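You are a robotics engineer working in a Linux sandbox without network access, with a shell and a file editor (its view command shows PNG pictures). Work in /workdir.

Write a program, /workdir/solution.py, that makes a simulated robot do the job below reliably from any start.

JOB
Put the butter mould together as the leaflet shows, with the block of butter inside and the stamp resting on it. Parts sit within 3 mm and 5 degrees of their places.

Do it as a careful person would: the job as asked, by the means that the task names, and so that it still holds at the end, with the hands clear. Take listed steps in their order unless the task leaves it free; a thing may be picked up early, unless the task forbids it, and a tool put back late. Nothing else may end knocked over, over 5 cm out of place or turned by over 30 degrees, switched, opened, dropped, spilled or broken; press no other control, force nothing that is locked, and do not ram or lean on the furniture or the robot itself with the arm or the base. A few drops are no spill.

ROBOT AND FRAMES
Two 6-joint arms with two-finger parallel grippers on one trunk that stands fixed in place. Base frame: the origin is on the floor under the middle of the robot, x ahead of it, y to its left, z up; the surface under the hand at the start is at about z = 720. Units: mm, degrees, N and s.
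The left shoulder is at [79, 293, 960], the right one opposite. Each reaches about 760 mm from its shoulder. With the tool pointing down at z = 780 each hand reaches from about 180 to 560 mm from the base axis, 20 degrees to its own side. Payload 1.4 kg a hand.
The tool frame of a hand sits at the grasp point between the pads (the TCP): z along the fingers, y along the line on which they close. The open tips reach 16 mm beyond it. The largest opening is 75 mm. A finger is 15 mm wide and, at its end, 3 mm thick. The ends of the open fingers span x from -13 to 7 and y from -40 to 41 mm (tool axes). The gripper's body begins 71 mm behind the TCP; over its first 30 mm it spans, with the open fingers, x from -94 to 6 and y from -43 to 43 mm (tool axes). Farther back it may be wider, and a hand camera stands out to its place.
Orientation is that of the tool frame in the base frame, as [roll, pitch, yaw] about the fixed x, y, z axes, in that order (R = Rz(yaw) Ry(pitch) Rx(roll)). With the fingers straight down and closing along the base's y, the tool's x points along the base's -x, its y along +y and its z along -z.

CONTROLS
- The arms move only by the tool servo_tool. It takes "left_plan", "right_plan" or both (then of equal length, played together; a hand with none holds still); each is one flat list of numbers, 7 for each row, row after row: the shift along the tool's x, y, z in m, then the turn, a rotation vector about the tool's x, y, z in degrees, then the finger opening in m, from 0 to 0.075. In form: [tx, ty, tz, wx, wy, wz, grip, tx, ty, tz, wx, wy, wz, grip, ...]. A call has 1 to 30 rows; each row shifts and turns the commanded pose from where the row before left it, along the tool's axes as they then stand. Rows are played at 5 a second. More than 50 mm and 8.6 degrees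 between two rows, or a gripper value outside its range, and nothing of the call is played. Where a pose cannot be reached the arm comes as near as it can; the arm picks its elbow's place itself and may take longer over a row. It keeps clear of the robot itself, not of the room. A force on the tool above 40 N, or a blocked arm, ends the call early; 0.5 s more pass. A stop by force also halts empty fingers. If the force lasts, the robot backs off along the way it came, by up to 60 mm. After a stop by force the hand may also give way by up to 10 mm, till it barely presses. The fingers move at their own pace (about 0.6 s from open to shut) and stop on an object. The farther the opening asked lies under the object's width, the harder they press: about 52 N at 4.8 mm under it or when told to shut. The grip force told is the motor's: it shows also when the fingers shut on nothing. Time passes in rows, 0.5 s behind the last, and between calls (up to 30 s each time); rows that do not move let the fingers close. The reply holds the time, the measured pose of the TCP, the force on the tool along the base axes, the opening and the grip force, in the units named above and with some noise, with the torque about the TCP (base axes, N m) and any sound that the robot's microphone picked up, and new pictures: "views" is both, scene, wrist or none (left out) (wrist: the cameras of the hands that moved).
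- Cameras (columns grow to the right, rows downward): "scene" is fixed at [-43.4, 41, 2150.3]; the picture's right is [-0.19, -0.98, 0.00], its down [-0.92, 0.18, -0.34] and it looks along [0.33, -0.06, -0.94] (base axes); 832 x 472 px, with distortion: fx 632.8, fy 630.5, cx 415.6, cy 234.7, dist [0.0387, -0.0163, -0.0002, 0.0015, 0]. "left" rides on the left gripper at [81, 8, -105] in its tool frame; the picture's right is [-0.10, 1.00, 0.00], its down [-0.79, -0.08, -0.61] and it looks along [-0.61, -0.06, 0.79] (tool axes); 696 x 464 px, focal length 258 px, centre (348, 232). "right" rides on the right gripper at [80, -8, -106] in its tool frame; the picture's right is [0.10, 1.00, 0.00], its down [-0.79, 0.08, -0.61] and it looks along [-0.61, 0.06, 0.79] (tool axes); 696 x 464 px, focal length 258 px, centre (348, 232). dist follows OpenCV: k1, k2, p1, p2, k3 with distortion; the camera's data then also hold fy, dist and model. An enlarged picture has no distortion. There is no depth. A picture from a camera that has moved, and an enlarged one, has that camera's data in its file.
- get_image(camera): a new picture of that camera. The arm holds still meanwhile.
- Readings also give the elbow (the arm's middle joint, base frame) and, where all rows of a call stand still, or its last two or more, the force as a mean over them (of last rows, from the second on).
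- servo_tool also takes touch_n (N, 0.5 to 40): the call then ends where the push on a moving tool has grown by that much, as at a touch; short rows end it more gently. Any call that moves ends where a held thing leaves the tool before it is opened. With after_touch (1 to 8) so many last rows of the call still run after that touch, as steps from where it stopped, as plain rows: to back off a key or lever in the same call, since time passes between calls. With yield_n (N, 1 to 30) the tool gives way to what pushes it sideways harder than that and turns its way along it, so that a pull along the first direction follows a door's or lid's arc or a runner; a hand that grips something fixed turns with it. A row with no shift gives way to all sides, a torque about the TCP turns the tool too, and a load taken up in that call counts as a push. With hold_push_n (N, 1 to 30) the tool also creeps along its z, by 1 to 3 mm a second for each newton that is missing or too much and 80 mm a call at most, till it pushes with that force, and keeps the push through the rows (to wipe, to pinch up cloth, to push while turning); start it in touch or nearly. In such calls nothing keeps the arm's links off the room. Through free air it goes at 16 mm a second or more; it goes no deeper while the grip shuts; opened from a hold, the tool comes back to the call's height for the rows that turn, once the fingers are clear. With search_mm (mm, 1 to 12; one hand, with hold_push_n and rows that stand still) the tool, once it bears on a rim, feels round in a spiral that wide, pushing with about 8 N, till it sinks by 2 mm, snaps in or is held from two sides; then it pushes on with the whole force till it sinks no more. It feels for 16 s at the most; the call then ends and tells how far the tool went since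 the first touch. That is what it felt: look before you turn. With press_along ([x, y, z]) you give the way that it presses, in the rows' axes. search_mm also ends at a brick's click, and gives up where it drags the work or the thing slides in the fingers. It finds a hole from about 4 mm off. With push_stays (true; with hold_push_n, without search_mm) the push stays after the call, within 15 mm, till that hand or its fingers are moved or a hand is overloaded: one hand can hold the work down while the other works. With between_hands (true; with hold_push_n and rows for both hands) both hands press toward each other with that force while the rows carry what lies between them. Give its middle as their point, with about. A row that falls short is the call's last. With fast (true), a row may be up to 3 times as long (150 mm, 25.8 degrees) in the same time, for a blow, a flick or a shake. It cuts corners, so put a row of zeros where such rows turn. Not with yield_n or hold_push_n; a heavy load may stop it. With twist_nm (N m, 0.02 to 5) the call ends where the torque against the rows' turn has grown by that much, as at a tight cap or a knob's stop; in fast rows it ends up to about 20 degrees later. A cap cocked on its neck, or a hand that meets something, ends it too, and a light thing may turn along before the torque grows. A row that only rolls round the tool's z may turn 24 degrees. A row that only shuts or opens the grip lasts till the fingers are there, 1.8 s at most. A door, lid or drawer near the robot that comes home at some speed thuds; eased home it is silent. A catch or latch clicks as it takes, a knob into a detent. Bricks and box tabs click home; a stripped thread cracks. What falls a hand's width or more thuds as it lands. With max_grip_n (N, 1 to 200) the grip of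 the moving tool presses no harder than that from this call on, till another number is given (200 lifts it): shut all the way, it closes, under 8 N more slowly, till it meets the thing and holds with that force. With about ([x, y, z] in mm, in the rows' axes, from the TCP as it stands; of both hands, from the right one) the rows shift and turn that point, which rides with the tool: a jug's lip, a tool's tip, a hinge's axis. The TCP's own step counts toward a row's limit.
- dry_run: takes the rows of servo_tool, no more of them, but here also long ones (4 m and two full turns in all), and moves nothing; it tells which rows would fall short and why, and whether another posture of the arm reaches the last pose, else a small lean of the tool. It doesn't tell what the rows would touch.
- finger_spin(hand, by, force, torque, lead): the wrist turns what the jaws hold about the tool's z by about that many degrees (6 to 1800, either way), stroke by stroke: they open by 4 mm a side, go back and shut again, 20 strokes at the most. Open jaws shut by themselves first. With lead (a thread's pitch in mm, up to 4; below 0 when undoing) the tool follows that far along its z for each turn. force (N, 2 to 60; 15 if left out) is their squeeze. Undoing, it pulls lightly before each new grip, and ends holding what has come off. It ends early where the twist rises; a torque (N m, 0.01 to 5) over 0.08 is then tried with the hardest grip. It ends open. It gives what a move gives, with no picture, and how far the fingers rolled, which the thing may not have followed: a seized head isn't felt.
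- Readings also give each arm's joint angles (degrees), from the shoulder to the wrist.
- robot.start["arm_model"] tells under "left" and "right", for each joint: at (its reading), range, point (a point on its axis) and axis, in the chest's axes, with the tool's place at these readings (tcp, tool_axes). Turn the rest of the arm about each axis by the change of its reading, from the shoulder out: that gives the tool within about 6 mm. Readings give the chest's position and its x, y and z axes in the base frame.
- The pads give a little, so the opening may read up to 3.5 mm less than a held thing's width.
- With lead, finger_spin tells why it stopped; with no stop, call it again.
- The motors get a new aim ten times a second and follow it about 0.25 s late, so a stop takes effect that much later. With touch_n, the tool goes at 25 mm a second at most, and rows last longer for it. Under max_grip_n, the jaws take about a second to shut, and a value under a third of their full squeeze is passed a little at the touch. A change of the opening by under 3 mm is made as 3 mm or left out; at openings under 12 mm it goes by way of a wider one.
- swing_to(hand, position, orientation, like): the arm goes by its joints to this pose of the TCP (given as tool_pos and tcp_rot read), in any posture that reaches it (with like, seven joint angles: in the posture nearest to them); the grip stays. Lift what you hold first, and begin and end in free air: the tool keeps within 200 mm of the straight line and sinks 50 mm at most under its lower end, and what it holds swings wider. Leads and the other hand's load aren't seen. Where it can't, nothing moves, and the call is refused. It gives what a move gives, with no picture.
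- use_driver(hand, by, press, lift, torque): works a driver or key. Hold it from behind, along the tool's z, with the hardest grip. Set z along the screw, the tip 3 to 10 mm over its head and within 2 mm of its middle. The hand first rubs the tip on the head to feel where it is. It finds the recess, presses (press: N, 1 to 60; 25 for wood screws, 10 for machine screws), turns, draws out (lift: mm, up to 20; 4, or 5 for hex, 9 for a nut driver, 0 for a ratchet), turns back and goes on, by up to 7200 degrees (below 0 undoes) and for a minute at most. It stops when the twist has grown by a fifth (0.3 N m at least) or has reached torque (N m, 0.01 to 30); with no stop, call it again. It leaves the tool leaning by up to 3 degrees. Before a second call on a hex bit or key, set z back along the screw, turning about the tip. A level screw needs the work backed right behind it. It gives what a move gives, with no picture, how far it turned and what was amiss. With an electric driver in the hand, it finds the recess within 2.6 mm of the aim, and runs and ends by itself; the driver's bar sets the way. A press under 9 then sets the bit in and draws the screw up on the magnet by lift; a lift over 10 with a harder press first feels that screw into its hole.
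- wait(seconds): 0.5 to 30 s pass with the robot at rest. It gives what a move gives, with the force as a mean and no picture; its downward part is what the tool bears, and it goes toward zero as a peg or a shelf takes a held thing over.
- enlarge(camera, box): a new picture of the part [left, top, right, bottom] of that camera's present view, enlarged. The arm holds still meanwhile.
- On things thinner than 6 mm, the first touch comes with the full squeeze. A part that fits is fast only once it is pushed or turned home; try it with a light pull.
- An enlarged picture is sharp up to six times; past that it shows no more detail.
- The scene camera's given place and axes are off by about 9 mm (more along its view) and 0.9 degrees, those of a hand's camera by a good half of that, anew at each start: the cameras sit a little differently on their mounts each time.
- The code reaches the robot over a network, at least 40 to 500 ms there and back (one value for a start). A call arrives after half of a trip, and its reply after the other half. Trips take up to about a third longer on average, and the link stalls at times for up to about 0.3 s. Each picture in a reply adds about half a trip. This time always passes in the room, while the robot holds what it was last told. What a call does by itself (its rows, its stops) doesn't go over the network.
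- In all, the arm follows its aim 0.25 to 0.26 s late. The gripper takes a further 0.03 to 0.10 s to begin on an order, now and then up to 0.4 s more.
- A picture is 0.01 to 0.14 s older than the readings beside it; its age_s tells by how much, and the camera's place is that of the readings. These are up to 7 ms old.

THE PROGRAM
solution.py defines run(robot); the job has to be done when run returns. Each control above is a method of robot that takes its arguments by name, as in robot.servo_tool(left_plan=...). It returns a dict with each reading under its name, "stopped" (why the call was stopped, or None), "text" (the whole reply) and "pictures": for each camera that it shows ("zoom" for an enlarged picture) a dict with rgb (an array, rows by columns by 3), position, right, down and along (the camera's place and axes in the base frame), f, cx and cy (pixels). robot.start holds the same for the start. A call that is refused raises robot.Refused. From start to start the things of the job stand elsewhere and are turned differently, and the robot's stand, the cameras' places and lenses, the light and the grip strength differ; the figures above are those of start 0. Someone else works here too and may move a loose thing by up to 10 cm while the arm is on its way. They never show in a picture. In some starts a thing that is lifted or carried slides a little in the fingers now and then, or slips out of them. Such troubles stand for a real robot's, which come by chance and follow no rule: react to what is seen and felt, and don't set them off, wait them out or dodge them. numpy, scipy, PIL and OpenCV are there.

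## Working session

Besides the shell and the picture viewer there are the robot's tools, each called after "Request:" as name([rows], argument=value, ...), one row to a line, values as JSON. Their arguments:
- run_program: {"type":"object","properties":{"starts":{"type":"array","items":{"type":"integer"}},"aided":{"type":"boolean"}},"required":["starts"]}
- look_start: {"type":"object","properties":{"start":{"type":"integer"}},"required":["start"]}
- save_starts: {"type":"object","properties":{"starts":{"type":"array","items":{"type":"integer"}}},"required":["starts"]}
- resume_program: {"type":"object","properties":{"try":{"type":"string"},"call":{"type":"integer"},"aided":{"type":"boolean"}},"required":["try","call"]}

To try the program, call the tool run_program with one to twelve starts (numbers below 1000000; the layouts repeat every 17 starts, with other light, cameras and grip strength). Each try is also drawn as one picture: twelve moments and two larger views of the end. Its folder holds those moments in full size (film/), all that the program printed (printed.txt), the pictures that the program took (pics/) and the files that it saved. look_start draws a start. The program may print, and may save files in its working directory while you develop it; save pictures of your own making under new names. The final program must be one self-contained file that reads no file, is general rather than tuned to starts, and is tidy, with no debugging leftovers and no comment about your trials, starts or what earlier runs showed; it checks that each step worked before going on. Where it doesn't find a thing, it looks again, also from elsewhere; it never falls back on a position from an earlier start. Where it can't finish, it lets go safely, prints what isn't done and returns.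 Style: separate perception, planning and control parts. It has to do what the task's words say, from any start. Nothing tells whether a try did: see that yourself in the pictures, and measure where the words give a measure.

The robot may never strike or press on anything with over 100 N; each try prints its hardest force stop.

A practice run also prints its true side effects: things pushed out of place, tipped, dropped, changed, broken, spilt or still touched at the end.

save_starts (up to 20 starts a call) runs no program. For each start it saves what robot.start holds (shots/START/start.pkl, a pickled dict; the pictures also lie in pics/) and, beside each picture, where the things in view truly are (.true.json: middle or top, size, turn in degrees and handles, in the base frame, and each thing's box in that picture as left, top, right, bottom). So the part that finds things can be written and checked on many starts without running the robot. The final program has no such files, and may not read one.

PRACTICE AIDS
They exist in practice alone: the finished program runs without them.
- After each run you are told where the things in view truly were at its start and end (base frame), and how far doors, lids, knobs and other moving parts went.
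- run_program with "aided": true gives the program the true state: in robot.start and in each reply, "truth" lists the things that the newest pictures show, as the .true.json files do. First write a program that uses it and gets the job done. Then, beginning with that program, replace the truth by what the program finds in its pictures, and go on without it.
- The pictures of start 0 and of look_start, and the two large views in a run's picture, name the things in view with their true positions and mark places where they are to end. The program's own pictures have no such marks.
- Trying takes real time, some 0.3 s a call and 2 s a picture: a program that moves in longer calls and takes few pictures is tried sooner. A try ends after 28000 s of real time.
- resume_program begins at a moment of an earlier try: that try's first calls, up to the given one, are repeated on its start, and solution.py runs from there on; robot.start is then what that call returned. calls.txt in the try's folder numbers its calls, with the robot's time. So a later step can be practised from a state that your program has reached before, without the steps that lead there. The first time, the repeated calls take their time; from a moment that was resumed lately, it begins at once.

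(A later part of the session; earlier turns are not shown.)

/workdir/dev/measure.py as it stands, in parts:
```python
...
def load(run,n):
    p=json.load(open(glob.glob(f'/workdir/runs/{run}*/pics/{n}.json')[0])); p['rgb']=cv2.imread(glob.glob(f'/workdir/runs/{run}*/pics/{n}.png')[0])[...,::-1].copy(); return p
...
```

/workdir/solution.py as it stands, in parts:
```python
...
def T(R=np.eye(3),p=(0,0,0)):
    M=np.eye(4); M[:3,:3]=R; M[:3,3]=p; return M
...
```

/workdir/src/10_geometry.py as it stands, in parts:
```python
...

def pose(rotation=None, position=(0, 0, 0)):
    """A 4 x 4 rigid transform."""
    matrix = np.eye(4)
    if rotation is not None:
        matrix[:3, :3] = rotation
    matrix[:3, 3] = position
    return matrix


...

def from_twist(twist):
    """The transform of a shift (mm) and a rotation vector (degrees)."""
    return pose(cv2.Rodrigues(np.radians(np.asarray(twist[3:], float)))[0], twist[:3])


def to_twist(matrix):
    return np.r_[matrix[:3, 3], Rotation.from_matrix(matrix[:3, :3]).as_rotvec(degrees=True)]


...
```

View /workdir/dev/m1.png

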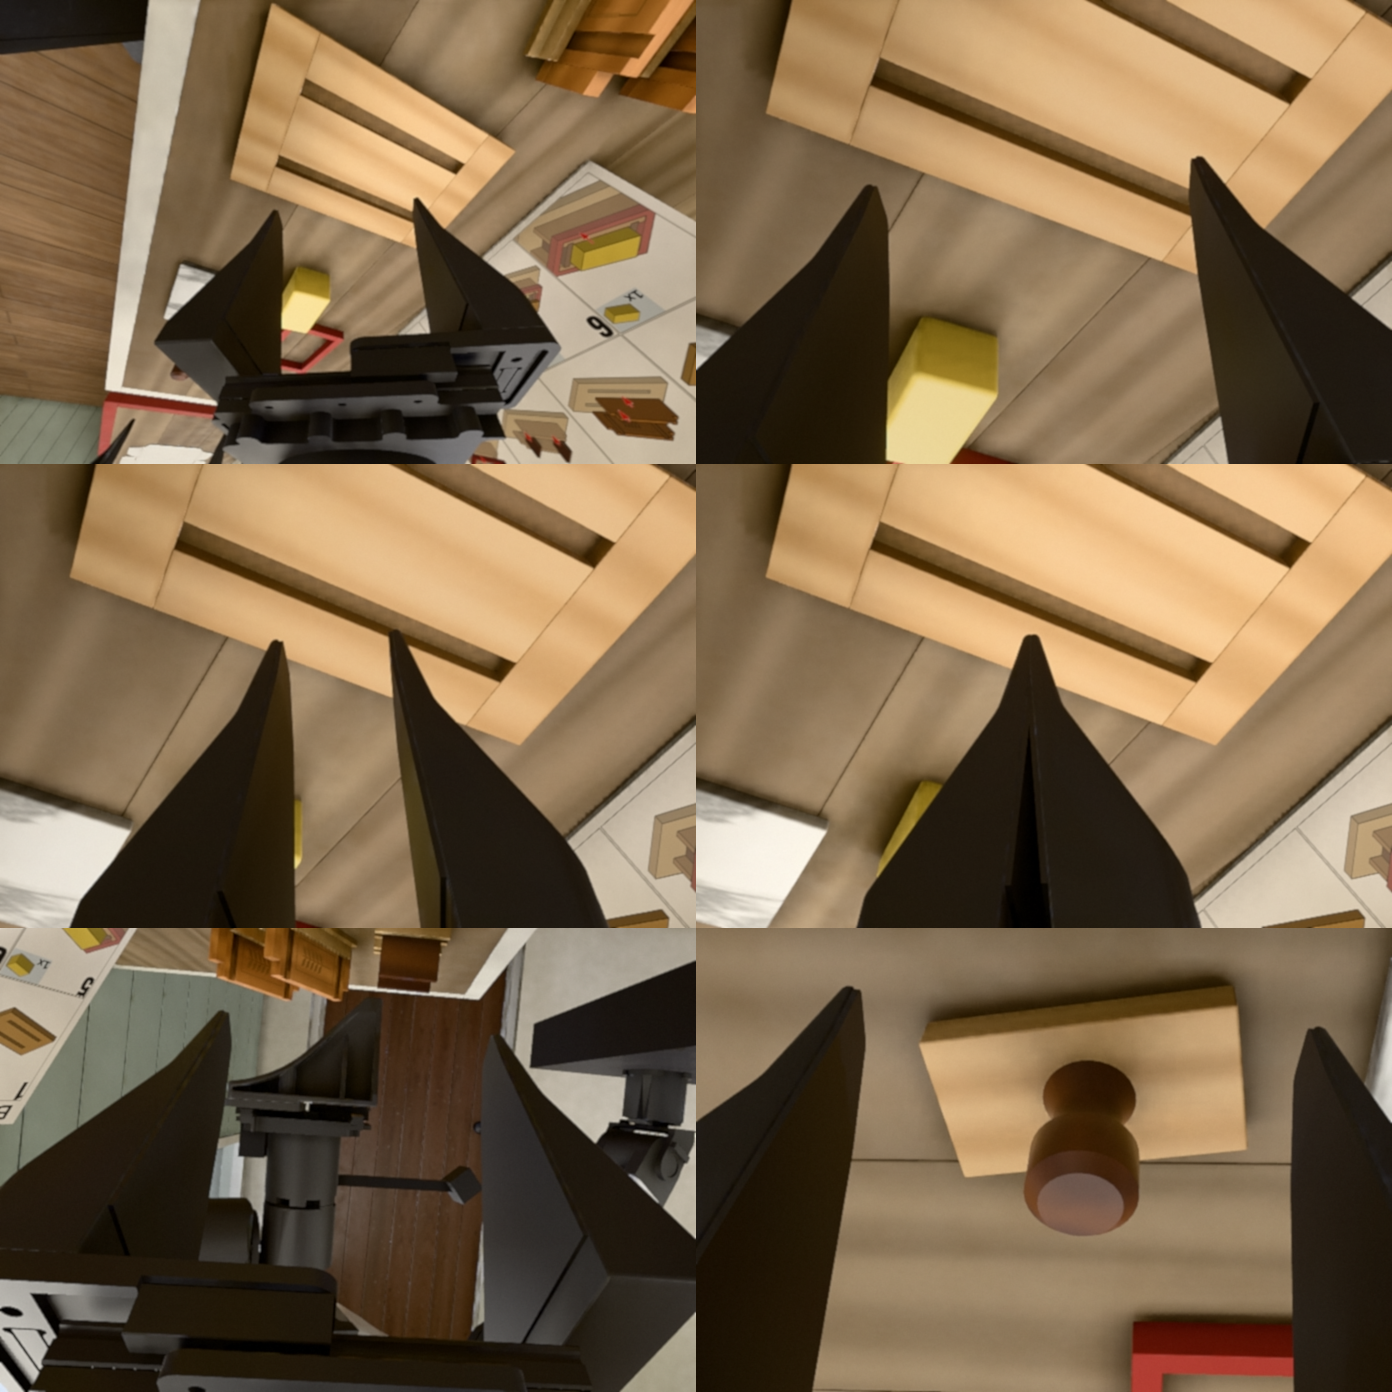

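```bash
cd /workdir && python3 - <<'EOF'
import re
s=open('src/10_geometry.py').read()
a=s.index('def pose('); b=s.index('def from_twist')
new='''def pose(rotation=np.eye(3), position=(0, 0, 0)):
    """A 4 x 4 rigid transform, or an array of them."""
    matrix = np.zeros(np.broadcast_shapes(np.shape(rotation)[:-2], np.shape(position)[:-1]) + (4, 4))
    matrix[..., :3, :3], matrix[..., :3, 3], matrix[..., 3, 3] = rotation, position, 1
    return matrix


def shift(x=0.0, y=0.0, z=0.0):
    return pose(position=np.stack(np.broadcast_arrays(x, y, z), axis=-1))


def turn(axis, degrees):
    """A turn about the x, y or z axis."""
    i, j = {"x": (1, 2), "y": (2, 0), "z": (0, 1)}[axis]
    cos, sin = np.cos(np.radians(degrees)), np.sin(np.radians(degrees))
    matrix = np.broadcast_to(np.eye(4), np.shape(degrees) + (4, 4)).copy()
    matrix[..., i, i], matrix[..., i, j], matrix[..., j, i], matrix[..., j, j] = cos, -sin, sin, cos
    return matrix


def inverse(matrix):
    back = np.swapaxes(matrix[..., :3, :3], -1, -2)
    return pose(back, -(back @ matrix[..., :3, 3:])[..., 0])


def apply(matrix, points):
    origin = matrix[..., :3, 3] if matrix.ndim == 2 else matrix[..., None, :3, 3]
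    return np.asarray(points, float) @ np.swapaxes(matrix[..., :3, :3], -1, -2) + origin


'''
open('src/10_geometry.py','w').write(s[:a]+new+s[b:])
EOF
cat > src/22_linkage.py <<'EOF'
class Linkage:
    """The kinematics of one arm. Joint angles run from the shoulder out; all methods take arrays."""

    UPPER_ARM, FOREARM, WRIST, SHOULDER_OFFSET, STRAIGHT_ELBOW = 264.0, 252.25, 74.0, 20.0, 13.76
    TOOL = shift(44.0, 0.0, 166.27)
    LOW = np.array([-148, -88, 22, -88, 2, -118.0])
    HIGH = np.array([173, 118, 175, 88, 178, 118.0])

    def __init__(self, side):
        self.sign = 1 if side == "right" else -1
        self.root = np.array([60, -300 * self.sign, 960.0])

    def frames(self, joints):
        """Frames at the shoulder, the elbow, the forearm's end, the wrist and the tool; z runs along each link."""
        q = np.moveaxis(np.asarray(joints, float), -1, 0)
        shoulder = shift(*self.root) @ turn("z", self.sign * q[0]) @ shift(self.SHOULDER_OFFSET) @ turn("y", q[1])
        elbow = shoulder @ shift(z=self.UPPER_ARM) @ turn("y", q[2] - self.STRAIGHT_ELBOW)
        knuckle = elbow @ shift(z=self.FOREARM) @ turn("y", q[3] + self.STRAIGHT_ELBOW)
        wrist = knuckle @ shift(z=self.WRIST) @ turn("x", self.sign * (q[4] - 90))
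        return shoulder, elbow, knuckle, wrist, wrist @ turn("z", self.sign * q[5]) @ self.TOOL

    def forward(self, joints):
        return self.frames(joints)[-1]

    def inverse(self, tool, spare=0.0):
        """The joint angles for a tool pose; beyond reach, those of the arm `spare` mm short of straight."""
        wrist = tool @ inverse(self.TOOL)
        x, y, z = np.moveaxis(wrist[..., :3, 3] - self.root, -1, 0)
        azimuth = np.degrees(np.arctan2(y, x))
        local = turn("z", -azimuth) @ wrist
        pitch = np.arctan2(local[..., 0, 2], local[..., 2, 2]) % (2 * math.pi)
        sideways = -np.degrees(np.arcsin(np.clip(local[..., 1, 2], -1, 1)))
        roll = np.degrees(np.arctan2(local[..., 1, 0], local[..., 1, 1]))
        out, up = np.hypot(x, y) - self.SHOULDER_OFFSET - self.WRIST * np.sin(pitch), z - self.WRIST * np.cos(pitch)
        a, b = self.UPPER_ARM, self.FOREARM
        span = np.minimum(np.hypot(out, up), a + b - spare)
        bend = np.arccos(np.clip((span ** 2 - a * a - b * b) / (2 * a * b), -1, 1))
        lean = np.degrees(np.arctan2(out, up) - np.arctan2(b * np.sin(bend), a + b * np.cos(bend)))
        elbow = np.degrees(bend) + self.STRAIGHT_ELBOW
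        return np.stack([self.sign * azimuth, lean, elbow, np.degrees(pitch) - lean - elbow,
                         90 + self.sign * sideways, self.sign * roll], axis=-1)

    def margin(self, joints):
        """How many degrees the tightest joint is from the end of its range."""
        return np.minimum(joints - self.LOW, self.HIGH - joints).min(axis=-1)

    def jacobian(self, joints):
        """The tool's twist, in its own frame, for one degree of each joint."""
        steps = inverse(self.forward(joints)) @ self.forward(joints + 1e-3 * np.eye(6))
        return np.vstack([steps[:, :3, 3].T, np.degrees(steps[:, (2, 0, 1), (1, 2, 0)]).T]) / 1e-3

EOF
cat > src/70_arm.py <<'EOF'
# ----------------------------------------------------------------------------
# Control
# ----------------------------------------------------------------------------

class Arm:
    """Drives one arm by its joints, leading each by as much as its friction holds it back."""

    FRICTION = np.array([0.43, 1.85, 1.1, 1.0, 1.0, 1.0])
    LEAST_STEP = np.array([0.04, 0.12, 0.12, 0.12, 0.08, 0.15])
    RUN_UP = np.array([0.6, 1.2, 1.2, 1.2, 1.0, 1.2])

    def __init__(self, robot, side):
        self.robot, self.side, self.linkage = robot, side, Linkage(side)
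        self.read(robot.start)
        self.aim, self.opening = self.joints.copy(), FULL_OPENING
        self.friction, self.droop, self.direction = self.FRICTION.copy(), np.zeros(6), np.zeros(6)

    def read(self, reply):
        """Takes the readings of a reply; the tool's pose sharpens the rounded joint angles."""
        joints = np.delete(reply[f"{self.side}_joint angles"], 2)
        rotation = Rotation.from_euler("xyz", reply[f"{self.side}_tcp_rot"], degrees=True).as_matrix()
        miss = to_twist(inverse(self.linkage.forward(joints)) @ pose(rotation, reply[f"{self.side}_tool_pos"]))
        weights = np.array([0.3, 0.3, 0.3, 1, 1, 1])
        system = np.vstack([self.linkage.jacobian(joints) * weights[:, None], np.eye(6)])
        self.joints = joints + np.linalg.lstsq(system, np.r_[miss * weights, np.zeros(6)], rcond=None)[0]
        self.width, self.reply = reply[f"{self.side}_grip_width"], reply

    def _steps(self, start, end, speed):
        """Aims from `start` to `end`, a row apart."""
        count = 1
        while True:
            aims = np.linspace(start, end, count + 1)
            tools = self.linkage.forward(aims)
            longest = max(np.linalg.norm(np.diff(tools[:, :3, 3], axis=0), axis=1).max() / speed,
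                          np.abs(end - start).max() / count / max(0.2 * speed, 1.0),
                          np.linalg.norm(to_twist(inverse(tools[0]) @ tools[1])[3:]) / 7.5)
            if longest <= 1:
                return list(aims[1:])
            count = max(count + 1, math.ceil(count * longest))

    def _play(self, aims, **options):
        """Sends the aims as rows; tells whether all of them were played."""
        for first in range(0, len(aims), 30):
            batch = aims[first:first + 30]
            tools = self.linkage.forward([self.aim] + batch)
            rows = [np.r_[to_twist(step) * (1e-3, 1e-3, 1e-3, 1, 1, 1), self.opening * 1e-3]
                    for step in inverse(tools[:-1]) @ tools[1:]]
            self.read(self.robot.servo_tool(**{f"{self.side}_plan": np.ravel(rows).tolist()}, **options))
            self.aim = batch[-1]
            if self.reply["stopped"] or any("out of reach" in key for key in self.reply):
                self.aim, self.direction = self.joints - self.droop, np.zeros(6)
                return False
        return True

    def follow(self, path, speed=30.0, free=True, **options):
        """Moves through joint targets at `speed` mm a row. A free move teaches the joints' droop."""
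        aims, here, moved, direction = [self.aim], self.joints, np.zeros(6), self.direction
        for target in path:
            moving = np.abs(target - here) > self.LEAST_STEP
            moved = np.where(moving, np.where(moved * (target - here) > 0, moved, 0) + target - here, moved)
            turning, direction = moving & (np.sign(moved) != direction), np.where(moving, np.sign(moved), direction)
            lead = direction * self.friction - self.droop
            if turning.any():
                aims += self._steps(aims[-1], np.where(turning, here + lead - 0.3 * direction, aims[-1]), 45)
            aims += self._steps(aims[-1], np.where(moving, target + lead, aims[-1]), speed)
            here = np.where(moving, target, here)
        reversed_, self.direction = direction * self.direction < 0, direction
        done = self._play(aims[1:] + aims[-1:], **options)
        if done and free:
            miss = np.where(np.abs(moved) > 0.5, np.clip(self.joints - here, -2, 2), 0)
            self.friction = np.clip(self.friction - 0.25 * reversed_ * direction * miss, 0.5 * self.FRICTION, 2 * self.FRICTION)
            self.droop = self.droop + 0.6 * miss
        return done

    def settle(self, target, direction):
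        """Comes to a target with a short run-up in every joint, which repeats best."""
        return self.follow([target - direction * self.RUN_UP], 10, free=False) and self.follow([target], 4)

    def grip(self, opening, force=None):
        self.opening = opening
        options = {} if force is None else {"max_grip_n": force}
        return self._play([self.aim] * 3, **options)

EOF
cat > dev/build.py <<'EOF'
"""python3 dev/build.py [test.py] -> solution.py"""
import glob,sys
parts=[open(f).read().strip('\n') for f in sorted(glob.glob('/workdir/src/*.py'))]+[open(f).read().strip('\n') for f in sys.argv[1:]]
open('/workdir/solution.py','w').write('\n\n\n'.join(parts)+'\n')
EOF
cat > dev/t_prec.py <<'EOF'
FULL_OPENING=75.0
import pickle
np.set_printoptions(precision=2,suppress=True,linewidth=200)
DOWN=pose(np.diag([-1.,1,-1]))
def run(robot):
    a=Arm(robot,'left'); L=a.linkage; rng=np.random.default_rng(0); log=[]
    def err(q):
        e=to_twist(inverse(L.forward(q)@shift(z=55))@L.forward(a.joints)@shift(z=55)); return e
    for P in [shift(430,60,880)@turn('z',-60)@DOWN, shift(330,330,880)@turn('z',40)@DOWN]:
        q=L.inverse(P); a.follow([q]); print('go',q,a.joints-q,err(q))
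        for mode in ('settle','direct'):
            for i in range(8):
                Q=shift(*rng.normal(size=3)*2)@P@from_twist(np.r_[0,0,0,rng.normal(size=3)*0.5]); q=L.inverse(Q)
                d=np.sign(L.inverse(shift(z=-5)@Q)-q+1e-6)
                if mode=='settle': a.settle(q,d)
                else: a.follow([q],4)
                print(mode,a.joints-q,err(q))
        print(a.droop,a.friction)
        for i in range(3):
            a.settle(L.inverse(P),d)
            q=L.inverse(shift(z=-12)@P); a.follow([q],4); print('down',a.joints-q,err(q))
    # stiffness: press closed fingers on the table
    a.grip(0)
    P=shift(300,120,760)@DOWN
    a.follow([L.inverse(shift(z=120)@P)]); a.follow([L.inverse(P)],10)
    for z in range(0,65,5):
        q=L.inverse(shift(z=-z)@P); a.follow([q],4,free=False); r=robot.wait(seconds=1.0)
        print('press',z,L.forward(a.joints)[:3,3],a.joints-q,r['left_contact_force'],r['left_ft_torque'])
    q=L.inverse(shift(z=100)@P); a.follow([q],10,free=False); print('up',a.joints-q)
    # command after a touch stop
    q=L.inverse(shift(z=-50)@P); ok=a.follow([q],10,free=False,touch_n=5); print(ok,a.reply['text'])
    q=L.inverse(shift(20,20,100)@P@turn('z',10)@turn('x',5)); a.follow([q],10,free=False); print('after stop',a.joints-q,a.direction)
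    # swing_to
    q=L.inverse(shift(60,60,150)@P@turn('z',30)); T=L.forward(q)
    r=robot.swing_to(hand='left',position=T[:3,3].tolist(),orientation=Rotation.from_matrix(T[:3,:3]).as_euler('xyz',degrees=True).tolist()); print(r['text'])
    a.read(r); print('swing',a.joints-q); a.aim=q; a.direction*=0
    for s in (1,-1,1):
        q2=q+s*3; a.follow([q2],10,free=False); print('after swing',a.joints-q2)
    print(robot.dry_run(left_plan=[0,0,0.01,0,0,0,0])['text'])
EOF
python3 dev/build.py dev/t_prec.py && python3 - <<'EOF'
import sys,pickle; sys.path.insert(0,'/workdir')
from solution import *
for s in range(17):
    st=pickle.load(open(f'/workdir/shots/{s}/start.pkl','rb'))
    class R: start=st
    for h in ('left','right'):
        a=Arm(R,h); q=np.delete(st[h+'_joint angles'],2)
        print(s,h,(a.joints-q).round(2),np.abs(a.linkage.inverse(a.linkage.forward(q))-q).max().round(6),(a.linkage.forward(a.joints)[:3,3]-st[h+'_tool_pos']).round(2)) if s%4==0 else 0
EOF
```

```text
0 left [-0.01  0.    0.01  0.01  0.01 -0.01] 0.0 [ 0.01 -0.05 -0.  ]
0 right [ 0.01 -0.03 -0.04 -0.02  0.01 -0.04] 0.0 [-0.06  0.03 -0.05]
4 left [ 0.03 -0.01 -0.03 -0.02 -0.   -0.03] 0.0 [-0.04  0.01 -0.02]
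4 right [ 0.    0.04  0.02  0.01 -0.    0.  ] 0.0 [-0.01 -0.02  0.04]
8 left [ 0.01 -0.02 -0.01 -0.01  0.02  0.01] 0.0 [0.05 0.01 0.  ]
8 right [ 0.03  0.    0.    0.   -0.01  0.02] 0.0 [ 0.04 -0.08 -0.  ]
12 left [-0.03  0.02  0.02 -0.    0.01 -0.02] 0.0 [-0.01 -0.09  0.06]
12 right [-0.05  0.02  0.04 -0.01  0.02  0.03] 0.0 [ 0.07 -0.    0.11]
16 left [-0.    0.02  0.01 -0.03 -0.03 -0.  ] 0.0 [ 0.  -0.   0.1]
16 right [-0.    0.01 -0.   -0.03  0.05 -0.  ] 0.0 [-0.04 -0.    0.07]
```

```bash
cd /workdir && sed -i 's/P=shift(300,120,760)@DOWN/P=shift(390,40,760)@DOWN/' dev/t_prec.py && python3 dev/build.py dev/t_prec.py
```

```text
(no output)
```

Request:
run_program(starts=[12])

```text
start 12: the program ran to its end; ended at 194 s after 105 calls; force stops 0; side effects: none; picture: runs/008_start12/film.png
truly, at the start (base frame, mm): butter mould base middle [511.0, -216.0, 731.0], turned 89.0 degrees; grooved side board middle [538.0, 210.0, 763.0], turned -101.0 degrees; dark end board middle [317.0, 173.0, 758.0], turned -58.0 degrees; grooved side board middle [460.0, 226.0, 763.0], turned -101.0 degrees; dark end board middle [285.0, 224.0, 758.0], turned -58.0 degrees; mould hoop middle [502.0, -475.0, 728.0], turned 33.0 degrees; block of cold butter middle [261.0, -68.0, 743.0], turned -81.0 degrees; butter stamp middle [286.0, -512.0, 749.0], turned -78.0 degrees; short board rack middle [301.0, 198.0, 732.0], turned 32.0 degrees; long board rack middle [499.0, 218.0, 732.0], turned -101.0 degrees; butter slab middle [283.0, -234.0, 725.0], turned -96.0 degrees; butter mould leaflet middle [738.0, -27.0, 853.0], turned -94.0 degrees
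truly, at the end (base frame, mm): butter mould base middle [511.0, -216.0, 731.0], turned 89.0 degrees; grooved side board middle [538.0, 210.0, 763.0], turned -101.0 degrees; dark end board middle [317.0, 173.0, 758.0], turned -58.0 degrees; grooved side board middle [460.0, 226.0, 763.0], turned -101.0 degrees; dark end board middle [285.0, 224.0, 758.0], turned -58.0 degrees; mould hoop middle [502.0, -475.0, 728.0], turned 33.0 degrees; block of cold butter middle [261.0, -68.0, 743.0], turned -81.0 degrees; butter stamp middle [286.0, -512.0, 749.0], turned -78.0 degrees; long board rack middle [499.0, 218.0, 732.0], turned -101.0 degrees; short board rack middle [301.0, 198.0, 732.0], turned 32.0 degrees; butter slab middle [283.0, -234.0, 725.0], turned -96.0 degrees; butter mould leaflet middle [738.0, -27.0, 853.0], turned -94.0 degrees
01]
press 40 [388.8   40.02 736.47] [ 0.07 -1.89 -0.47  2.81 -0.03  0.08] [-0.7, 0.9, 8.0] [-0.01, 0.07, -0.02]
press 45 [389.9   41.3  736.33] [-0.14 -2.56 -0.42  3.38  0.01  0.07] [2.2, 0.3, 11.9] [0.01, 0.09, -0.03]
press 50 [388.8   39.75 736.  ] [ 0.11 -3.18 -0.42  4.    0.    0.15] [-1.5, 0.7, 13.1] [0.05, 0.1, -0.02]
press 55 [389.93  41.21 735.61] [-0.12 -3.82 -0.35  4.56  0.04  0.09] [-1.3, 0.8, 15.5] [0.01, 0.09, 0.0]
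press 60 [388.64  39.96 735.34] [ 0.1  -4.48 -0.25  5.19  0.01  0.2 ] [-1.8, 2.3, 17.3] [0.1, 0.11, -0.02]
up [-0.31  0.75 -0.17  0.19  0.21 -0.31]
False time_s: 180.7
left_tool_pos: [393.6, 37.7, 738.1]
left_tcp_rot: [-180.0, -0.1, 180.0]
left_contact_force: [1.4, 0.1, 4.9]
left_ft_torque: [0.01, 0.02, 0.01]
left_grip_width: 0.0
left_grasp_force: 40.7
left_joint angles: [34.8, 56.9, 0.0, 76.7, 46.4, 89.9, 34.8]
left_elbow: [258.2, 161.9, 1104.0]
right_tool_pos: [253.8, -473.3, 963.9]
right_tcp_rot: [-179.9, -0.6, 179.2]
right_contact_force: [-0.5, 0.9, -0.5]
right_ft_torque: [-0.02, -0.01, -0.03]
right_grip_width: 75.1
right_grasp_force: 0.1
right_joint angles: [-35.9, 5.4, 0.0, 102.6, 72.4, 90.4, -35.2]
right_elbow: [97.2, -326.0, 1223.0]
left joints allow a turn about the tool's z of: [160.0, -80.0]
chest position: [-0.2, 0.2, 959.9]
chest axes: [[1.0, 0.0, 0.0001], [0.0, 1.0, 0.0], [-0.0001, 0.0, 1.0]]
stopped in row 16 (left hand): the force on the tool changed by as much as was asked; the commanded pose now lies on the row's line, as far along as the tool got
after stop [ 0.15  0.77  0.41 -0.29 -0.12  0.13] [-1. -1. -1.  1. -1. -1.]
time_s: 185.6
left_tool_pos: [454.8, 91.5, 916.3]
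left_tcp_rot: [-178.9, 3.1, 152.5]
left_contact_force: [-3.7, 3.4, -1.6]
left_ft_torque: [-0.05, -0.02, 0.02]
left_grip_width: 0.0
left_grasp_force: 40.5
left_joint angles: [27.4, 51.9, 0.0, 43.7, 81.2, 88.9, 0.0]
left_elbow: [262.0, 195.1, 1123.2]
right_tool_pos: [253.8, -473.3, 963.9]
right_tcp_rot: [-179.9, -0.6, 179.2]
right_contact_force: [-0.4, 0.1, 0.1]
right_ft_torque: [0.01, 0.05, -0.02]
right_grip_width: 75.1
right_grasp_force: 0.0
right_joint angles: [-35.9, 5.4, 0.0, 102.6, 72.4, 90.4, -35.2]
right_elbow: [97.2, -326.0, 1223.0]
chest position: [-0.1, 0.2, 959.9]
chest axes: [[1.0, 0.0, 0.0], [0.0, 1.0, 0.0], [0.0, 0.0, 1.0]]
swing [ 0.02 -1.59  1.03 -2.55 -1.1   2.56]
after swing [-0.41 -0.6   1.26 -0.5   0.03 -0.12]
after swing [-0.13  1.43 -1.41  0.4   0.01 -0.24]
after swing [-0.44 -0.43  0.3  -0.25 -0.17 -0.03]
every row is in reach
```

```bash
cd /workdir && head -64 runs/008_start12/printed.txt
```

```text
go [ 35.35  52.12  52.05  75.83  90.   -24.65] [ 0.28  0.77 -0.24  0.3  -0.4   0.17] [ 0.3  -4.34  4.63  0.71  0.58  0.11]
settle [-0.04 -0.03  0.38 -0.36  0.48  0.15] [ 0.99  1.8   1.29 -0.43  0.2  -0.19]
settle [-0.13 -0.26  1.12 -0.53 -0.02  0.18] [ 2.73 -0.37  2.57  0.15  0.28 -0.32]
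settle [ 0.04 -0.01 -0.41  0.05  0.07 -0.13] [-1.84  0.88 -1.63 -0.22 -0.31  0.17]
settle [-0.05  0.51 -0.77  0.44 -0.14  0.02] [-0.52  0.08  0.64  0.2   0.1  -0.08]
settle [-0.01 -0.24  0.55 -0.22 -0.04  0.09] [ 1.04 -0.63  0.42  0.07  0.07 -0.1 ]
settle [ 0.02  0.06  0.12 -0.23  0.03 -0.1 ] [-0.41  0.26  1.04 -0.05 -0.04  0.12]
settle [-0.01 -0.03 -0.29  0.11  0.1  -0.15] [-0.77  0.96 -1.44 -0.19 -0.15  0.15]
settle [ 0.05 -0.66  0.6  -0.27 -0.07  0.08] [-0.13 -0.73 -2.4  -0.08 -0.32 -0.02]
direct [-0.07  0.41 -0.84  0.69  0.14  0.16] [ 0.67  0.75 -0.6  -0.01  0.3  -0.23]
direct [ 0.1  -0.09  0.09 -0.28  0.05  0.15] [-1.35 -0.11 -0.14 -0.16 -0.24 -0.05]
direct [-0.1   0.19  0.4  -0.03  0.05 -0.1 ] [ 2.54 -0.01  2.82  0.19  0.52 -0.  ]
direct [-0.32  0.2  -0.63  0.32  0.07 -0.69] [ 0.25  3.48 -1.05 -0.11 -0.06  0.37]
direct [-0.22 -0.33  0.4  -0.17 -0.45  0.29] [ 0.4  -0.47 -0.68  0.36 -0.28 -0.51]
direct [ 0.01 -0.17  0.39 -0.21  0.2  -0.13] [ 0.78  0.55  0.26 -0.18  0.08  0.14]
direct [ 0.14 -0.    0.55 -0.43  0.24 -0.2 ] [ 0.49 -0.2   2.22 -0.17  0.2   0.34]
direct [-0.24  0.36 -0.73  0.56 -0.09 -0.14] [ 0.67  1.44 -0.41  0.16  0.14 -0.1 ]
[-0.04  0.39  0.6  -0.4  -0.07 -0.16] [0.53 1.82 0.97 0.89 0.84 0.7 ]
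down [-0.23  0.25 -0.03  0.23  0.2   0.16] [ 2.64  1.45  1.52  0.01  0.49 -0.39]
down [ 0.18  0.08  0.49 -0.46 -0.08  0.16] [-0.3  -1.85  2.79  0.12  0.07  0.01]
down [-0.17  0.04 -0.32 -0.06 -0.27 -0.26] [-1.59  1.22 -0.75  0.11 -0.42  0.09]
go [-10.86  12.39 114.13  53.48  90.    29.14] [-0.25 -1.1   0.29 -0.15  0.78 -0.15] [-3.29  3.09 -3.46 -0.22 -1.22 -0.11]
settle [ 0.05  0.93 -0.07 -0.1  -0.09 -0.03] [ 1.37  0.1   3.88 -0.29  0.71  0.08]
settle [ 0.06  0.31 -0.05 -0.11  0.09  0.06] [-0.15 -0.08  1.28 -0.15  0.09 -0.01]
settle [ 0.15 -0.04  0.31 -0.14 -0.04  0.16] [ 1.62 -0.19  0.97 -0.03  0.13 -0.01]
settle [-0.13  0.2  -0.13  0.15 -0.06 -0.26] [ 0.04  0.67  0.29 -0.05  0.21  0.12]
settle [-0.09  0.01 -0.2   0.2  -0.16 -0.02] [-0.19 -0.32 -0.84  0.13  0.09 -0.07]
settle [ 0.13 -0.12 -0.1   0.18 -0.1   0.18] [ 0.43 -1.03 -1.05  0.11  0.   -0.05]
settle [ 0.07 -0.04  0.24 -0.28  0.29  0.15] [-0.25  0.65  0.95 -0.22 -0.2  -0.08]
settle [-0.   -0.14  0.18 -0.08 -0.05 -0.21] [ 0.51  0.24  0.05  0.06 -0.01  0.2 ]
direct [-0.19  0.27 -0.65  0.19 -0.28 -0.05] [-2.5  -1.54 -1.21  0.33 -0.03 -0.14]
direct [ 0.   -0.79 -0.02  0.19  0.4   0.35] [-1.65  0.57 -3.52 -0.04 -0.74 -0.35]
direct [ 0.23 -0.05 -0.53 -0.02  0.21 -0.02] [-3.13 -2.06 -1.96  0.11 -0.63  0.24]
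direct [ 0.11 -0.46 -0.13  0.31  0.33 -0.24] [-0.62  0.72 -2.55 -0.15 -0.41  0.34]
direct [-0.15  0.07  0.28  0.05 -0.06  0.  ] [ 1.72  1.5   1.21 -0.14  0.37 -0.15]
direct [-0.11  0.02 -0.35  0.28  0.16 -0.14] [-1.44  0.65 -1.22 -0.12 -0.13  0.03]
direct [-0.06  0.01 -0.24  0.11 -0.01  0.11] [-1.03 -0.41 -0.83  0.07 -0.1  -0.17]
direct [-0.2  -0.3   0.44 -0.28 -0.18 -0.05] [ 0.57  0.65  0.3   0.22 -0.04 -0.16]
[-0.07  0.27  0.28 -0.13 -0.02  0.  ] [0.37 1.24 1.07 0.88 0.86 0.7 ]
down [ 0.06  0.21 -0.37  0.33 -0.1  -0.04] [ 0.01 -0.7  -0.55  0.    0.2   0.1 ]
down [-0.14 -0.08  0.12 -0.16  0.08  0.06] [-0.66  0.7   0.18 -0.01 -0.14 -0.2 ]
down [-0.05  0.03 -0.01  0.03  0.22  0.06] [-0.42  0.93  0.14 -0.21 -0.07 -0.1 ]
press 0 [394.37  38.76 761.95] [-0.13 -0.04 -0.56 -0.17  0.13 -0.22] [-3.6, 1.6, 0.1] [-0.05, 0.03, 0.0]
press 5 [388.79  40.15 755.21] [ 0.01 -0.12  0.22  0.02 -0.2  -0.1 ] [-1.1, 0.9, 1.1] [0.06, 0.0, -0.01]
press 10 [389.05  40.4  751.12] [ 0.11 -0.19  0.09  0.25  0.18 -0.1 ] [0.1, 0.3, 0.8] [-0.01, 0.04, 0.01]
press 15 [388.97  41.34 744.69] [-0.1   0.11 -0.06  0.39 -0.08 -0.  ] [-1.1, 1.1, 0.5] [0.02, 0.03, -0.05]
press 20 [390.66  39.93 740.47] [-0.01  0.01 -0.16  0.11  0.12  0.1 ] [-0.1, 0.0, 0.8] [0.02, 0.06, -0.03]
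press 25 [388.8   40.06 737.31] [ 0.05 -0.43  0.27  0.24 -0.08  0.12] [0.3, 1.7, 5.9] [0.04, 0.03, -0.05]
press 30 [389.87  40.51 737.48] [-0.18 -0.7  -0.49  1.53 -0.3   0.11] [-3.0, 2.5, 3.8] [0.06, -0.03, 0.01]
press 35 [389.31  40.35 736.64] [ 0.   -1.25 -0.5   2.17 -0.01  0.1 ] [-0.9, 0.8, 6.4] [0.02, 0.04, -0.01]
press 40 [388.8   40.02 736.47] [ 0.07 -1.89 -0.47  2.81 -0.03  0.08] [-0.7, 0.9, 8.0] [-0.01, 0.07, -0.02]
press 45 [389.9   41.3  736.33] [-0.14 -2.56 -0.42  3.38  0.01  0.07] [2.2, 0.3, 11.9] [0.01, 0.09, -0.03]
press 50 [388.8   39.75 736.  ] [ 0.11 -3.18 -0.42  4.    0.    0.15] [-1.5, 0.7, 13.1] [0.05, 0.1, -0.02]
press 55 [389.93  41.21 735.61] [-0.12 -3.82 -0.35  4.56  0.04  0.09] [-1.3, 0.8, 15.5] [0.01, 0.09, 0.0]
press 60 [388.64  39.96 735.34] [ 0.1  -4.48 -0.25  5.19  0.01  0.2 ] [-1.8, 2.3, 17.3] [0.1, 0.11, -0.02]
up [-0.31  0.75 -0.17  0.19  0.21 -0.31]
False time_s: 180.7
left_tool_pos: [393.6, 37.7, 738.1]
left_tcp_rot: [-180.0, -0.1, 180.0]
left_contact_force: [1.4, 0.1, 4.9]
left_ft_torque: [0.01, 0.02, 0.01]
left_grip_width: 0.0
left_grasp_force: 40.7
left_joint angles: [34.8, 56.9, 0.0, 76.7, 46.4, 89.9, 34.8]
```

```bash
cd /workdir && cat > dev/t_prec2.py <<'EOF'
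FULL_OPENING=75.0
import pickle
np.set_printoptions(precision=2,suppress=True,linewidth=200)
DOWN=pose(np.diag([-1.,1,-1]))
def run(robot):
    a=Arm(robot,'left'); L=a.linkage; rng=np.random.default_rng(0); log=[]
    for P in [shift(430,60,880)@turn('z',-60)@DOWN]:
        q=L.inverse(P); a.follow([q],free=False)
        d=np.array([1,1,1,-1,1,1.]); F=a.FRICTION
        for amp,n,pause in ((0.7,1,2),(1.2,1,2),(2.0,1,2),(1.2,2,2),(2.0,2,2),(1.2,1,0),(1.2,1,4)):
            E=[];X=[]
            for i in range(9):
                Q=shift(*rng.normal(size=3)*2)@P@from_twist(np.r_[0,0,0,rng.normal(size=3)*0.5]); q=L.inverse(Q)
                A=amp*np.array([0.5,1,1,1,0.8,1]); back=q-d*(A+F)
                aims=a._steps(a.aim,back,30)+[back]*pause+[q-d*A+d*(F-0.2)]*(2 if pause else 1)+[q+d*F-d*A*(1-(k+1)/n) for k in range(n)]+[q+d*F]
                full=[]; p=a.aim
                for x in aims: full+=a._steps(p,x,48); p=x
                a._play(full); E.append(a.joints-q); X.append(to_twist(inverse(Q@shift(z=55))@L.forward(a.joints)@shift(z=55)))
            print(amp,n,pause,'mean',np.mean(E,0),'sd',np.std(E,0),'xyz sd',np.std(X,0)[:3])
EOF
python3 dev/build.py dev/t_prec2.py
```

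```text
(no output)
```

Request:
run_program(starts=[12,5,27])

```text
start 12: the program ran to its end; ended at 147 s after 64 calls; force stops 0; side effects: none; picture: runs/009_start12/film.png
truly, at the start (base frame, mm): butter mould base middle [511.0, -216.0, 731.0], turned 89.0 degrees; grooved side board middle [538.0, 210.0, 763.0], turned -101.0 degrees; dark end board middle [317.0, 173.0, 758.0], turned -58.0 degrees; grooved side board middle [460.0, 226.0, 763.0], turned -101.0 degrees; dark end board middle [285.0, 224.0, 758.0], turned -58.0 degrees; mould hoop middle [502.0, -475.0, 728.0], turned 33.0 degrees; block of cold butter middle [261.0, -68.0, 743.0], turned -81.0 degrees; butter stamp middle [286.0, -512.0, 749.0], turned -78.0 degrees; short board rack middle [301.0, 198.0, 732.0], turned 32.0 degrees; long board rack middle [499.0, 218.0, 732.0], turned -101.0 degrees; butter slab middle [283.0, -234.0, 725.0], turned -96.0 degrees; butter mould leaflet middle [738.0, -27.0, 853.0], turned -94.0 degrees
truly, at the end (base frame, mm): butter mould base middle [511.0, -216.0, 731.0], turned 89.0 degrees; grooved side board middle [538.0, 210.0, 763.0], turned -101.0 degrees; dark end board middle [317.0, 173.0, 758.0], turned -58.0 degrees; grooved side board middle [460.0, 226.0, 763.0], turned -101.0 degrees; dark end board middle [285.0, 224.0, 758.0], turned -58.0 degrees; mould hoop middle [502.0, -475.0, 728.0], turned 33.0 degrees; block of cold butter middle [261.0, -68.0, 743.0], turned -81.0 degrees; butter stamp middle [286.0, -512.0, 749.0], turned -78.0 degrees; long board rack middle [499.0, 218.0, 732.0], turned -101.0 degrees; short board rack middle [301.0, 198.0, 732.0], turned 32.0 degrees; butter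 mould leaflet middle [738.0, -27.0, 853.0], turned -94.0 degrees; butter slab middle [283.0, -234.0, 725.0], turned -96.0 degrees
0.7 1 2 mean [-0.02  0.51  0.17 -0.08  0.07  0.16] sd [0.15 0.21 0.49 0.31 0.14 0.12] xyz sd [0.73 1.   0.94]
1.2 1 2 mean [ 0.07  0.55  0.43 -0.17  0.09  0.3 ] sd [0.12 0.28 0.45 0.19 0.06 0.08] xyz sd [0.85 0.92 0.71]
2.0 1 2 mean [ 0.19  0.71  0.66 -0.31  0.15  0.27] sd [0.09 0.29 0.48 0.25 0.08 0.12] xyz sd [0.94 0.67 1.  ]
1.2 2 2 mean [-0.04  0.51  0.27 -0.15  0.06  0.24] sd [0.08 0.18 0.35 0.27 0.09 0.15] xyz sd [1.07 0.56 0.64]
2.0 2 2 mean [ 0.11  0.37  0.66 -0.29  0.11  0.27] sd [0.13 0.26 0.49 0.31 0.1  0.15] xyz sd [0.6  0.83 0.72]
1.2 1 0 mean [ 0.11  0.79 -0.06 -0.01  0.13  0.38] sd [0.09 0.18 0.39 0.28 0.07 0.08] xyz sd [1.24 0.66 1.92]
1.2 1 4 mean [ 0.14  0.77 -0.17  0.15  0.18  0.33] sd [0.1  0.27 0.5  0.33 0.11 0.12] xyz sd [1.   0.7  0.71]

start 5: the program ran to its end; ended at 153 s after 64 calls; force stops 0; side effects: none; picture: runs/009_start5/film.png
truly, at the start (base frame, mm): butter mould base middle [434.0, 125.0, 731.0], turned -170.0 degrees; grooved side board middle [540.0, 369.0, 763.0], turned -62.0 degrees; dark end board middle [358.0, 270.0, 758.0], turned -90.0 degrees; grooved side board middle [470.0, 331.0, 763.0], turned -62.0 degrees; dark end board middle [358.0, 330.0, 758.0], turned -90.0 degrees; mould hoop middle [562.0, -239.0, 728.0], turned 94.0 degrees; block of cold butter middle [492.0, -31.0, 743.0], turned -79.0 degrees; butter stamp middle [400.0, -344.0, 749.0], turned 103.0 degrees; short board rack middle [358.0, 300.0, 732.0], turned 0.0 degrees; butter slab middle [381.0, -191.0, 725.0], turned -85.0 degrees; long board rack middle [505.0, 350.0, 732.0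], turned -62.0 degrees
truly, at the end (base frame, mm): butter mould base middle [434.0, 125.0, 731.0], turned -170.0 degrees; grooved side board middle [540.0, 369.0, 763.0], turned -62.0 degrees; dark end board middle [358.0, 270.0, 758.0], turned -90.0 degrees; grooved side board middle [470.0, 331.0, 763.0], turned -62.0 degrees; dark end board middle [358.0, 330.0, 758.0], turned -90.0 degrees; mould hoop middle [562.0, -239.0, 728.0], turned 94.0 degrees; block of cold butter middle [492.0, -31.0, 743.0], turned -79.0 degrees; butter stamp middle [400.0, -344.0, 749.0], turned 103.0 degrees; short board rack middle [358.0, 300.0, 732.0], turned 0.0 degrees; butter slab middle [381.0, -191.0, 725.0], turned -85.0 degrees; butter mould leaflet middle [758.0, 68.0, 853.0], turned -79.0 degrees; long board rack middle [505.0, 350.0, 732.0], turned -62.0 degrees
0.7 1 2 mean [ 0.11  0.53  0.64 -0.45  0.22  0.29] sd [0.08 0.35 0.52 0.34 0.1  0.1 ] xyz sd [0.78 0.38 1.12]
1.2 1 2 mean [ 0.08  0.63  0.38 -0.26  0.16  0.2 ] sd [0.11 0.26 0.44 0.28 0.08 0.1 ] xyz sd [0.98 0.58 0.64]
2.0 1 2 mean [ 0.13  0.76  0.47 -0.27  0.1   0.12] sd [0.06 0.22 0.43 0.28 0.05 0.12] xyz sd [0.55 0.31 0.53]
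1.2 2 2 mean [ 0.04  0.38  0.55 -0.41  0.1   0.19] sd [0.05 0.28 0.47 0.35 0.1  0.11] xyz sd [0.39 0.22 0.57]
2.0 2 2 mean [ 0.11  0.43  0.59 -0.46  0.17  0.29] sd [0.06 0.16 0.33 0.26 0.06 0.06] xyz sd [0.38 0.45 0.62]
1.2 1 0 mean [ 0.14  0.61  0.01 -0.03  0.22  0.38] sd [0.07 0.29 0.42 0.27 0.1  0.13] xyz sd [0.32 0.52 1.15]
1.2 1 4 mean [ 0.17  0.54  0.45 -0.3   0.22  0.35] sd [0.05 0.3  0.49 0.25 0.08 0.12] xyz sd [0.69 0.71 0.43]

start 27: the program ran to its end; ended at 147 s after 64 calls; force stops 0; side effects: none; picture: runs/009_start27/film.png
truly, at the start (base frame, mm): butter mould base middle [456.0, 2.0, 731.0], turned -119.0 degrees; grooved side board middle [535.0, 302.0, 763.0], turned -85.0 degrees; dark end board middle [351.0, 225.0, 758.0], turned -82.0 degrees; grooved side board middle [455.0, 296.0, 763.0], turned -85.0 degrees; dark end board middle [343.0, 284.0, 758.0], turned -82.0 degrees; mould hoop middle [490.0, -351.0, 728.0], turned 87.0 degrees; block of cold butter middle [346.0, -190.0, 753.0], turned 8.0 degrees; butter stamp middle [300.0, -522.0, 749.0], turned -165.0 degrees; short board rack middle [347.0, 255.0, 732.0], turned 8.0 degrees; long board rack middle [495.0, 299.0, 732.0], turned -85.0 degrees; butter slab middle [337.0, -236.0, 725.0], turned -89.0 degrees
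truly, at the end (base frame, mm): butter mould base middle [456.0, 2.0, 731.0], turned -119.0 degrees; grooved side board middle [535.0, 302.0, 763.0], turned -85.0 degrees; dark end board middle [351.0, 225.0, 758.0], turned -82.0 degrees; grooved side board middle [455.0, 296.0, 763.0], turned -85.0 degrees; dark end board middle [343.0, 284.0, 758.0], turned -82.0 degrees; mould hoop middle [490.0, -351.0, 728.0], turned 87.0 degrees; block of cold butter middle [346.0, -190.0, 753.0], turned 8.0 degrees; butter stamp middle [300.0, -522.0, 749.0], turned -165.0 degrees; short board rack middle [347.0, 255.0, 732.0], turned 8.0 degrees; long board rack middle [495.0, 299.0, 732.0], turned -85.0 degrees; butter slab middle [337.0, -236.0, 725.0], turned -89.0 degrees; butter mould leaflet middle [776.0, -94.0, 853.0], turned -82.0 degrees
0.7 1 2 mean [ 0.14  0.24  0.94 -0.82  0.17  0.25] sd [0.19 0.3  0.52 0.37 0.1  0.2 ] xyz sd [1.27 1.52 0.96]
1.2 1 2 mean [-0.14  0.67  0.17 -0.27  0.12  0.09] sd [0.09 0.29 0.66 0.45 0.11 0.12] xyz sd [0.91 1.03 1.03]
2.0 1 2 mean [-0.05  0.46  0.81 -0.51  0.1  -0.  ] sd [0.23 0.53 1.01 0.61 0.03 0.21] xyz sd [1.3  1.97 1.71]
1.2 2 2 mean [-0.07  0.15  0.95 -0.71  0.2   0.19] sd [0.07 0.16 0.2  0.25 0.09 0.13] xyz sd [1.03 0.67 0.92]
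2.0 2 2 mean [ 0.    0.4   0.67 -0.43  0.22  0.2 ] sd [0.09 0.3  0.74 0.4  0.09 0.11] xyz sd [1.68 0.99 2.03]
1.2 1 0 mean [ 0.08  0.55  0.58 -0.52  0.25  0.25] sd [0.15 0.44 0.7  0.37 0.1  0.24] xyz sd [1.32 1.21 1.65]
1.2 1 4 mean [-0.07  0.42  0.6  -0.43  0.16  0.15] sd [0.09 0.56 0.86 0.44 0.12 0.15] xyz sd [1.42 0.86 1.41]
```

```bash
cd /workdir && cat > dev/t_prec3.py <<'EOF'
FULL_OPENING=75.0
import pickle
np.set_printoptions(precision=2,suppress=True,linewidth=200)
DOWN=pose(np.diag([-1.,1,-1]))
def run(robot):
    a=Arm(robot,'left'); L=a.linkage; rng=np.random.default_rng(0); log=[]
    for P in [shift(430,60,880)@turn('z',-60)@DOWN,shift(400,100,830)@turn('z',-60)@DOWN]:
        q=L.inverse(P); a.follow([q],free=False)
        d=np.array([1,1,1,-1,1,1.]); F=a.FRICTION
        amp,n,pause=1.2,2,2
        for i in range(24):
            Q=shift(0.4*max(0,i-8))@P; q=L.inverse(Q)
            A=amp*np.array([0.5,1,1,1,0.8,1]); back=q-d*(A+F)
            aims=a._steps(a.aim,back,30)+[back]*pause+[q-d*A+d*(F-0.2)]*(2 if pause else 1)+[q+d*F-d*A*(1-(k+1)/n) for k in range(n)]+[q+d*F]
            full=[]; p=a.aim
            for x in aims: full+=a._steps(p,x,48); p=x
            a._play(full); e=a.joints-q; x=(L.forward(a.joints)@shift(z=55)-Q@shift(z=55))[:3,3]
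            if i%4==0: a.read(robot.wait(seconds=2))
            print(i,e,x,a.joints-q-e if i%4==0 else '')
EOF
python3 dev/build.py dev/t_prec3.py
```

```text
(no output)
```

Request:
run_program(starts=[27])

```text
start 27: the program ran to its end; ended at 153 s after 62 calls; force stops 0; side effects: none; picture: runs/010_start27/film.png
truly, at the start (base frame, mm): butter mould base middle [456.0, 2.0, 731.0], turned -119.0 degrees; grooved side board middle [535.0, 302.0, 763.0], turned -85.0 degrees; dark end board middle [351.0, 225.0, 758.0], turned -82.0 degrees; grooved side board middle [455.0, 296.0, 763.0], turned -85.0 degrees; dark end board middle [343.0, 284.0, 758.0], turned -82.0 degrees; mould hoop middle [490.0, -351.0, 728.0], turned 87.0 degrees; block of cold butter middle [346.0, -190.0, 753.0], turned 8.0 degrees; butter stamp middle [300.0, -522.0, 749.0], turned -165.0 degrees; short board rack middle [347.0, 255.0, 732.0], turned 8.0 degrees; long board rack middle [495.0, 299.0, 732.0], turned -85.0 degrees; butter slab middle [337.0, -236.0, 725.0], turned -89.0 degrees
truly, at the end (base frame, mm): butter mould base middle [456.0, 2.0, 731.0], turned -119.0 degrees; grooved side board middle [535.0, 302.0, 763.0], turned -85.0 degrees; dark end board middle [351.0, 225.0, 758.0], turned -82.0 degrees; grooved side board middle [455.0, 296.0, 763.0], turned -85.0 degrees; dark end board middle [343.0, 284.0, 758.0], turned -82.0 degrees; mould hoop middle [490.0, -351.0, 728.0], turned 87.0 degrees; block of cold butter middle [346.0, -190.0, 753.0], turned 8.0 degrees; butter stamp middle [300.0, -522.0, 749.0], turned -165.0 degrees; short board rack middle [347.0, 255.0, 732.0], turned 8.0 degrees; long board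 rack middle [495.0, 299.0, 732.0], turned -85.0 degrees; butter slab middle [337.0, -236.0, 725.0], turned -89.0 degrees; butter mould leaflet middle [776.0, -94.0, 853.0], turned -82.0 degrees
8 -7.35] [-0.01 -0.02  0.07 -0.03 -0.01  0.24]
13 [-0.15  0.21  1.32 -0.8   0.27  0.22] [-1.58  3.65 -6.91] 
14 [-0.14  0.45  0.94 -0.69  0.2   0.14] [-1.06  2.86 -7.22] 
15 [-0.1   0.97  0.17 -0.19  0.1   0.47] [-1.54  2.06 -7.88] 
16 [ 0.    0.64  0.35 -0.62  0.13  0.23] [-0.02  0.42 -6.39] [-0.02 -0.01  0.02 -0.05 -0.    0.04]
17 [-0.05  0.54  0.89 -1.01  0.1   0.07] [-0.2   1.02 -7.96] 
18 [-0.07  1.05 -0.47 -0.21  0.13  0.23] [ 1.21  0.21 -6.13] 
19 [-0.01  0.27  1.   -0.92  0.12  0.27] [-0.72  1.   -6.32] 
20 [-0.09 -0.36  2.17 -1.57  0.2   0.09] [-1.05  2.48 -6.35] [-0.01  0.03 -0.   -0.03  0.    0.09]
21 [-0.23  0.28  0.99 -0.82  0.2  -0.06] [ 0.23  3.03 -6.24] 
22 [-0.19 -0.29  2.19 -1.64  0.25  0.07] [-0.43  3.25 -6.98] 
23 [-0.14  0.16  0.55 -0.47  0.21  0.16] [ 0.34  1.93 -3.47] 
0 [-0.14  0.3   1.43 -1.13  0.19  0.06] [-3.13  4.03 -7.53] [-0.    0.02 -0.02 -0.02  0.   -0.  ]
1 [ 0.23  0.53  0.93 -0.76  0.22  0.55] [-4.15  1.37 -7.12] 
2 [-0.07  0.53  1.27 -1.1   0.12  0.4 ] [-3.64  3.21 -8.51] 
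3 [ 0.05  0.23  1.01 -0.73  0.29  0.45] [-2.95  2.51 -5.32] 
4 [ 0.23  0.39  1.01 -0.94  0.21  0.6 ] [-3.44  0.89 -6.62] [ 0.03 -0.    0.01 -0.07  0.1   0.07]
5 [ 0.17  0.35  0.83 -0.55  0.09  0.37] [-3.86  1.31 -5.44] 
6 [ 0.02  0.79  0.51 -0.65  0.3   0.45] [-2.    2.11 -7.22] 
7 [ 0.07  0.22  1.12 -0.93  0.21  0.27] [-2.86  2.03 -5.83] 
8 [ 0.15  0.7   0.61 -0.35  0.38  0.56] [-3.88  2.67 -6.7 ] [-0.01 -0.   -0.   -0.02  0.04  0.04]
9 [ 0.16  0.54  0.78 -0.39  0.22  0.68] [-4.69  2.24 -6.37] 
10 [ 0.1   0.36  0.8  -0.64  0.33  0.41] [-2.6   2.06 -5.4 ] 
11 [ 0.11  0.6   0.81 -0.79  0.3   0.73] [-3.01  1.82 -7.11] 
12 [ 0.19  0.88  0.12 -0.55  0.26  0.88] [-1.41 -0.15 -6.47] [ 0.    0.01  0.01 -0.02  0.04  0.  ]
13 [ 0.22  0.53  0.59 -0.69  0.3   0.42] [-2.17  0.64 -5.84] 
14 [ 0.14  0.79  0.11 -0.36  0.28  0.54] [-1.47  0.62 -5.68] 
15 [ 0.07  0.5   0.82 -0.93  0.09  0.47] [-2.3  1.  -6.7] 
16 [ 0.11  0.55  0.38 -0.57  0.18  0.31] [-1.35  0.56 -5.26] [ 0.01  0.02 -0.02  0.07  0.02  0.2 ]
17 [ 0.09  0.5   0.7  -0.75  0.22  0.4 ] [-2.12  1.36 -6.11] 
18 [ 0.05  0.25  0.91 -0.59  0.14  0.55] [-3.49  2.02 -5.14] 
19 [ 0.07  0.6   0.76 -0.93  0.27  0.68] [-2.02  1.41 -7.12] 
20 [ 0.1   0.52  0.99 -1.08  0.22  0.4 ] [-2.44  1.46 -7.46] [-0.   -0.    0.09 -0.04 -0.    0.1 ]
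21 [-0.07  0.54  0.58 -0.77  0.13  0.39] [-1.13  1.57 -6.02] 
22 [-0.06  0.26  0.92 -0.71  0.18  0.25] [-2.36  2.66 -5.34] 
23 [ 0.4   0.58  0.49 -0.62  0.12  0.7 ] [-3.28 -1.26 -5.91]
```

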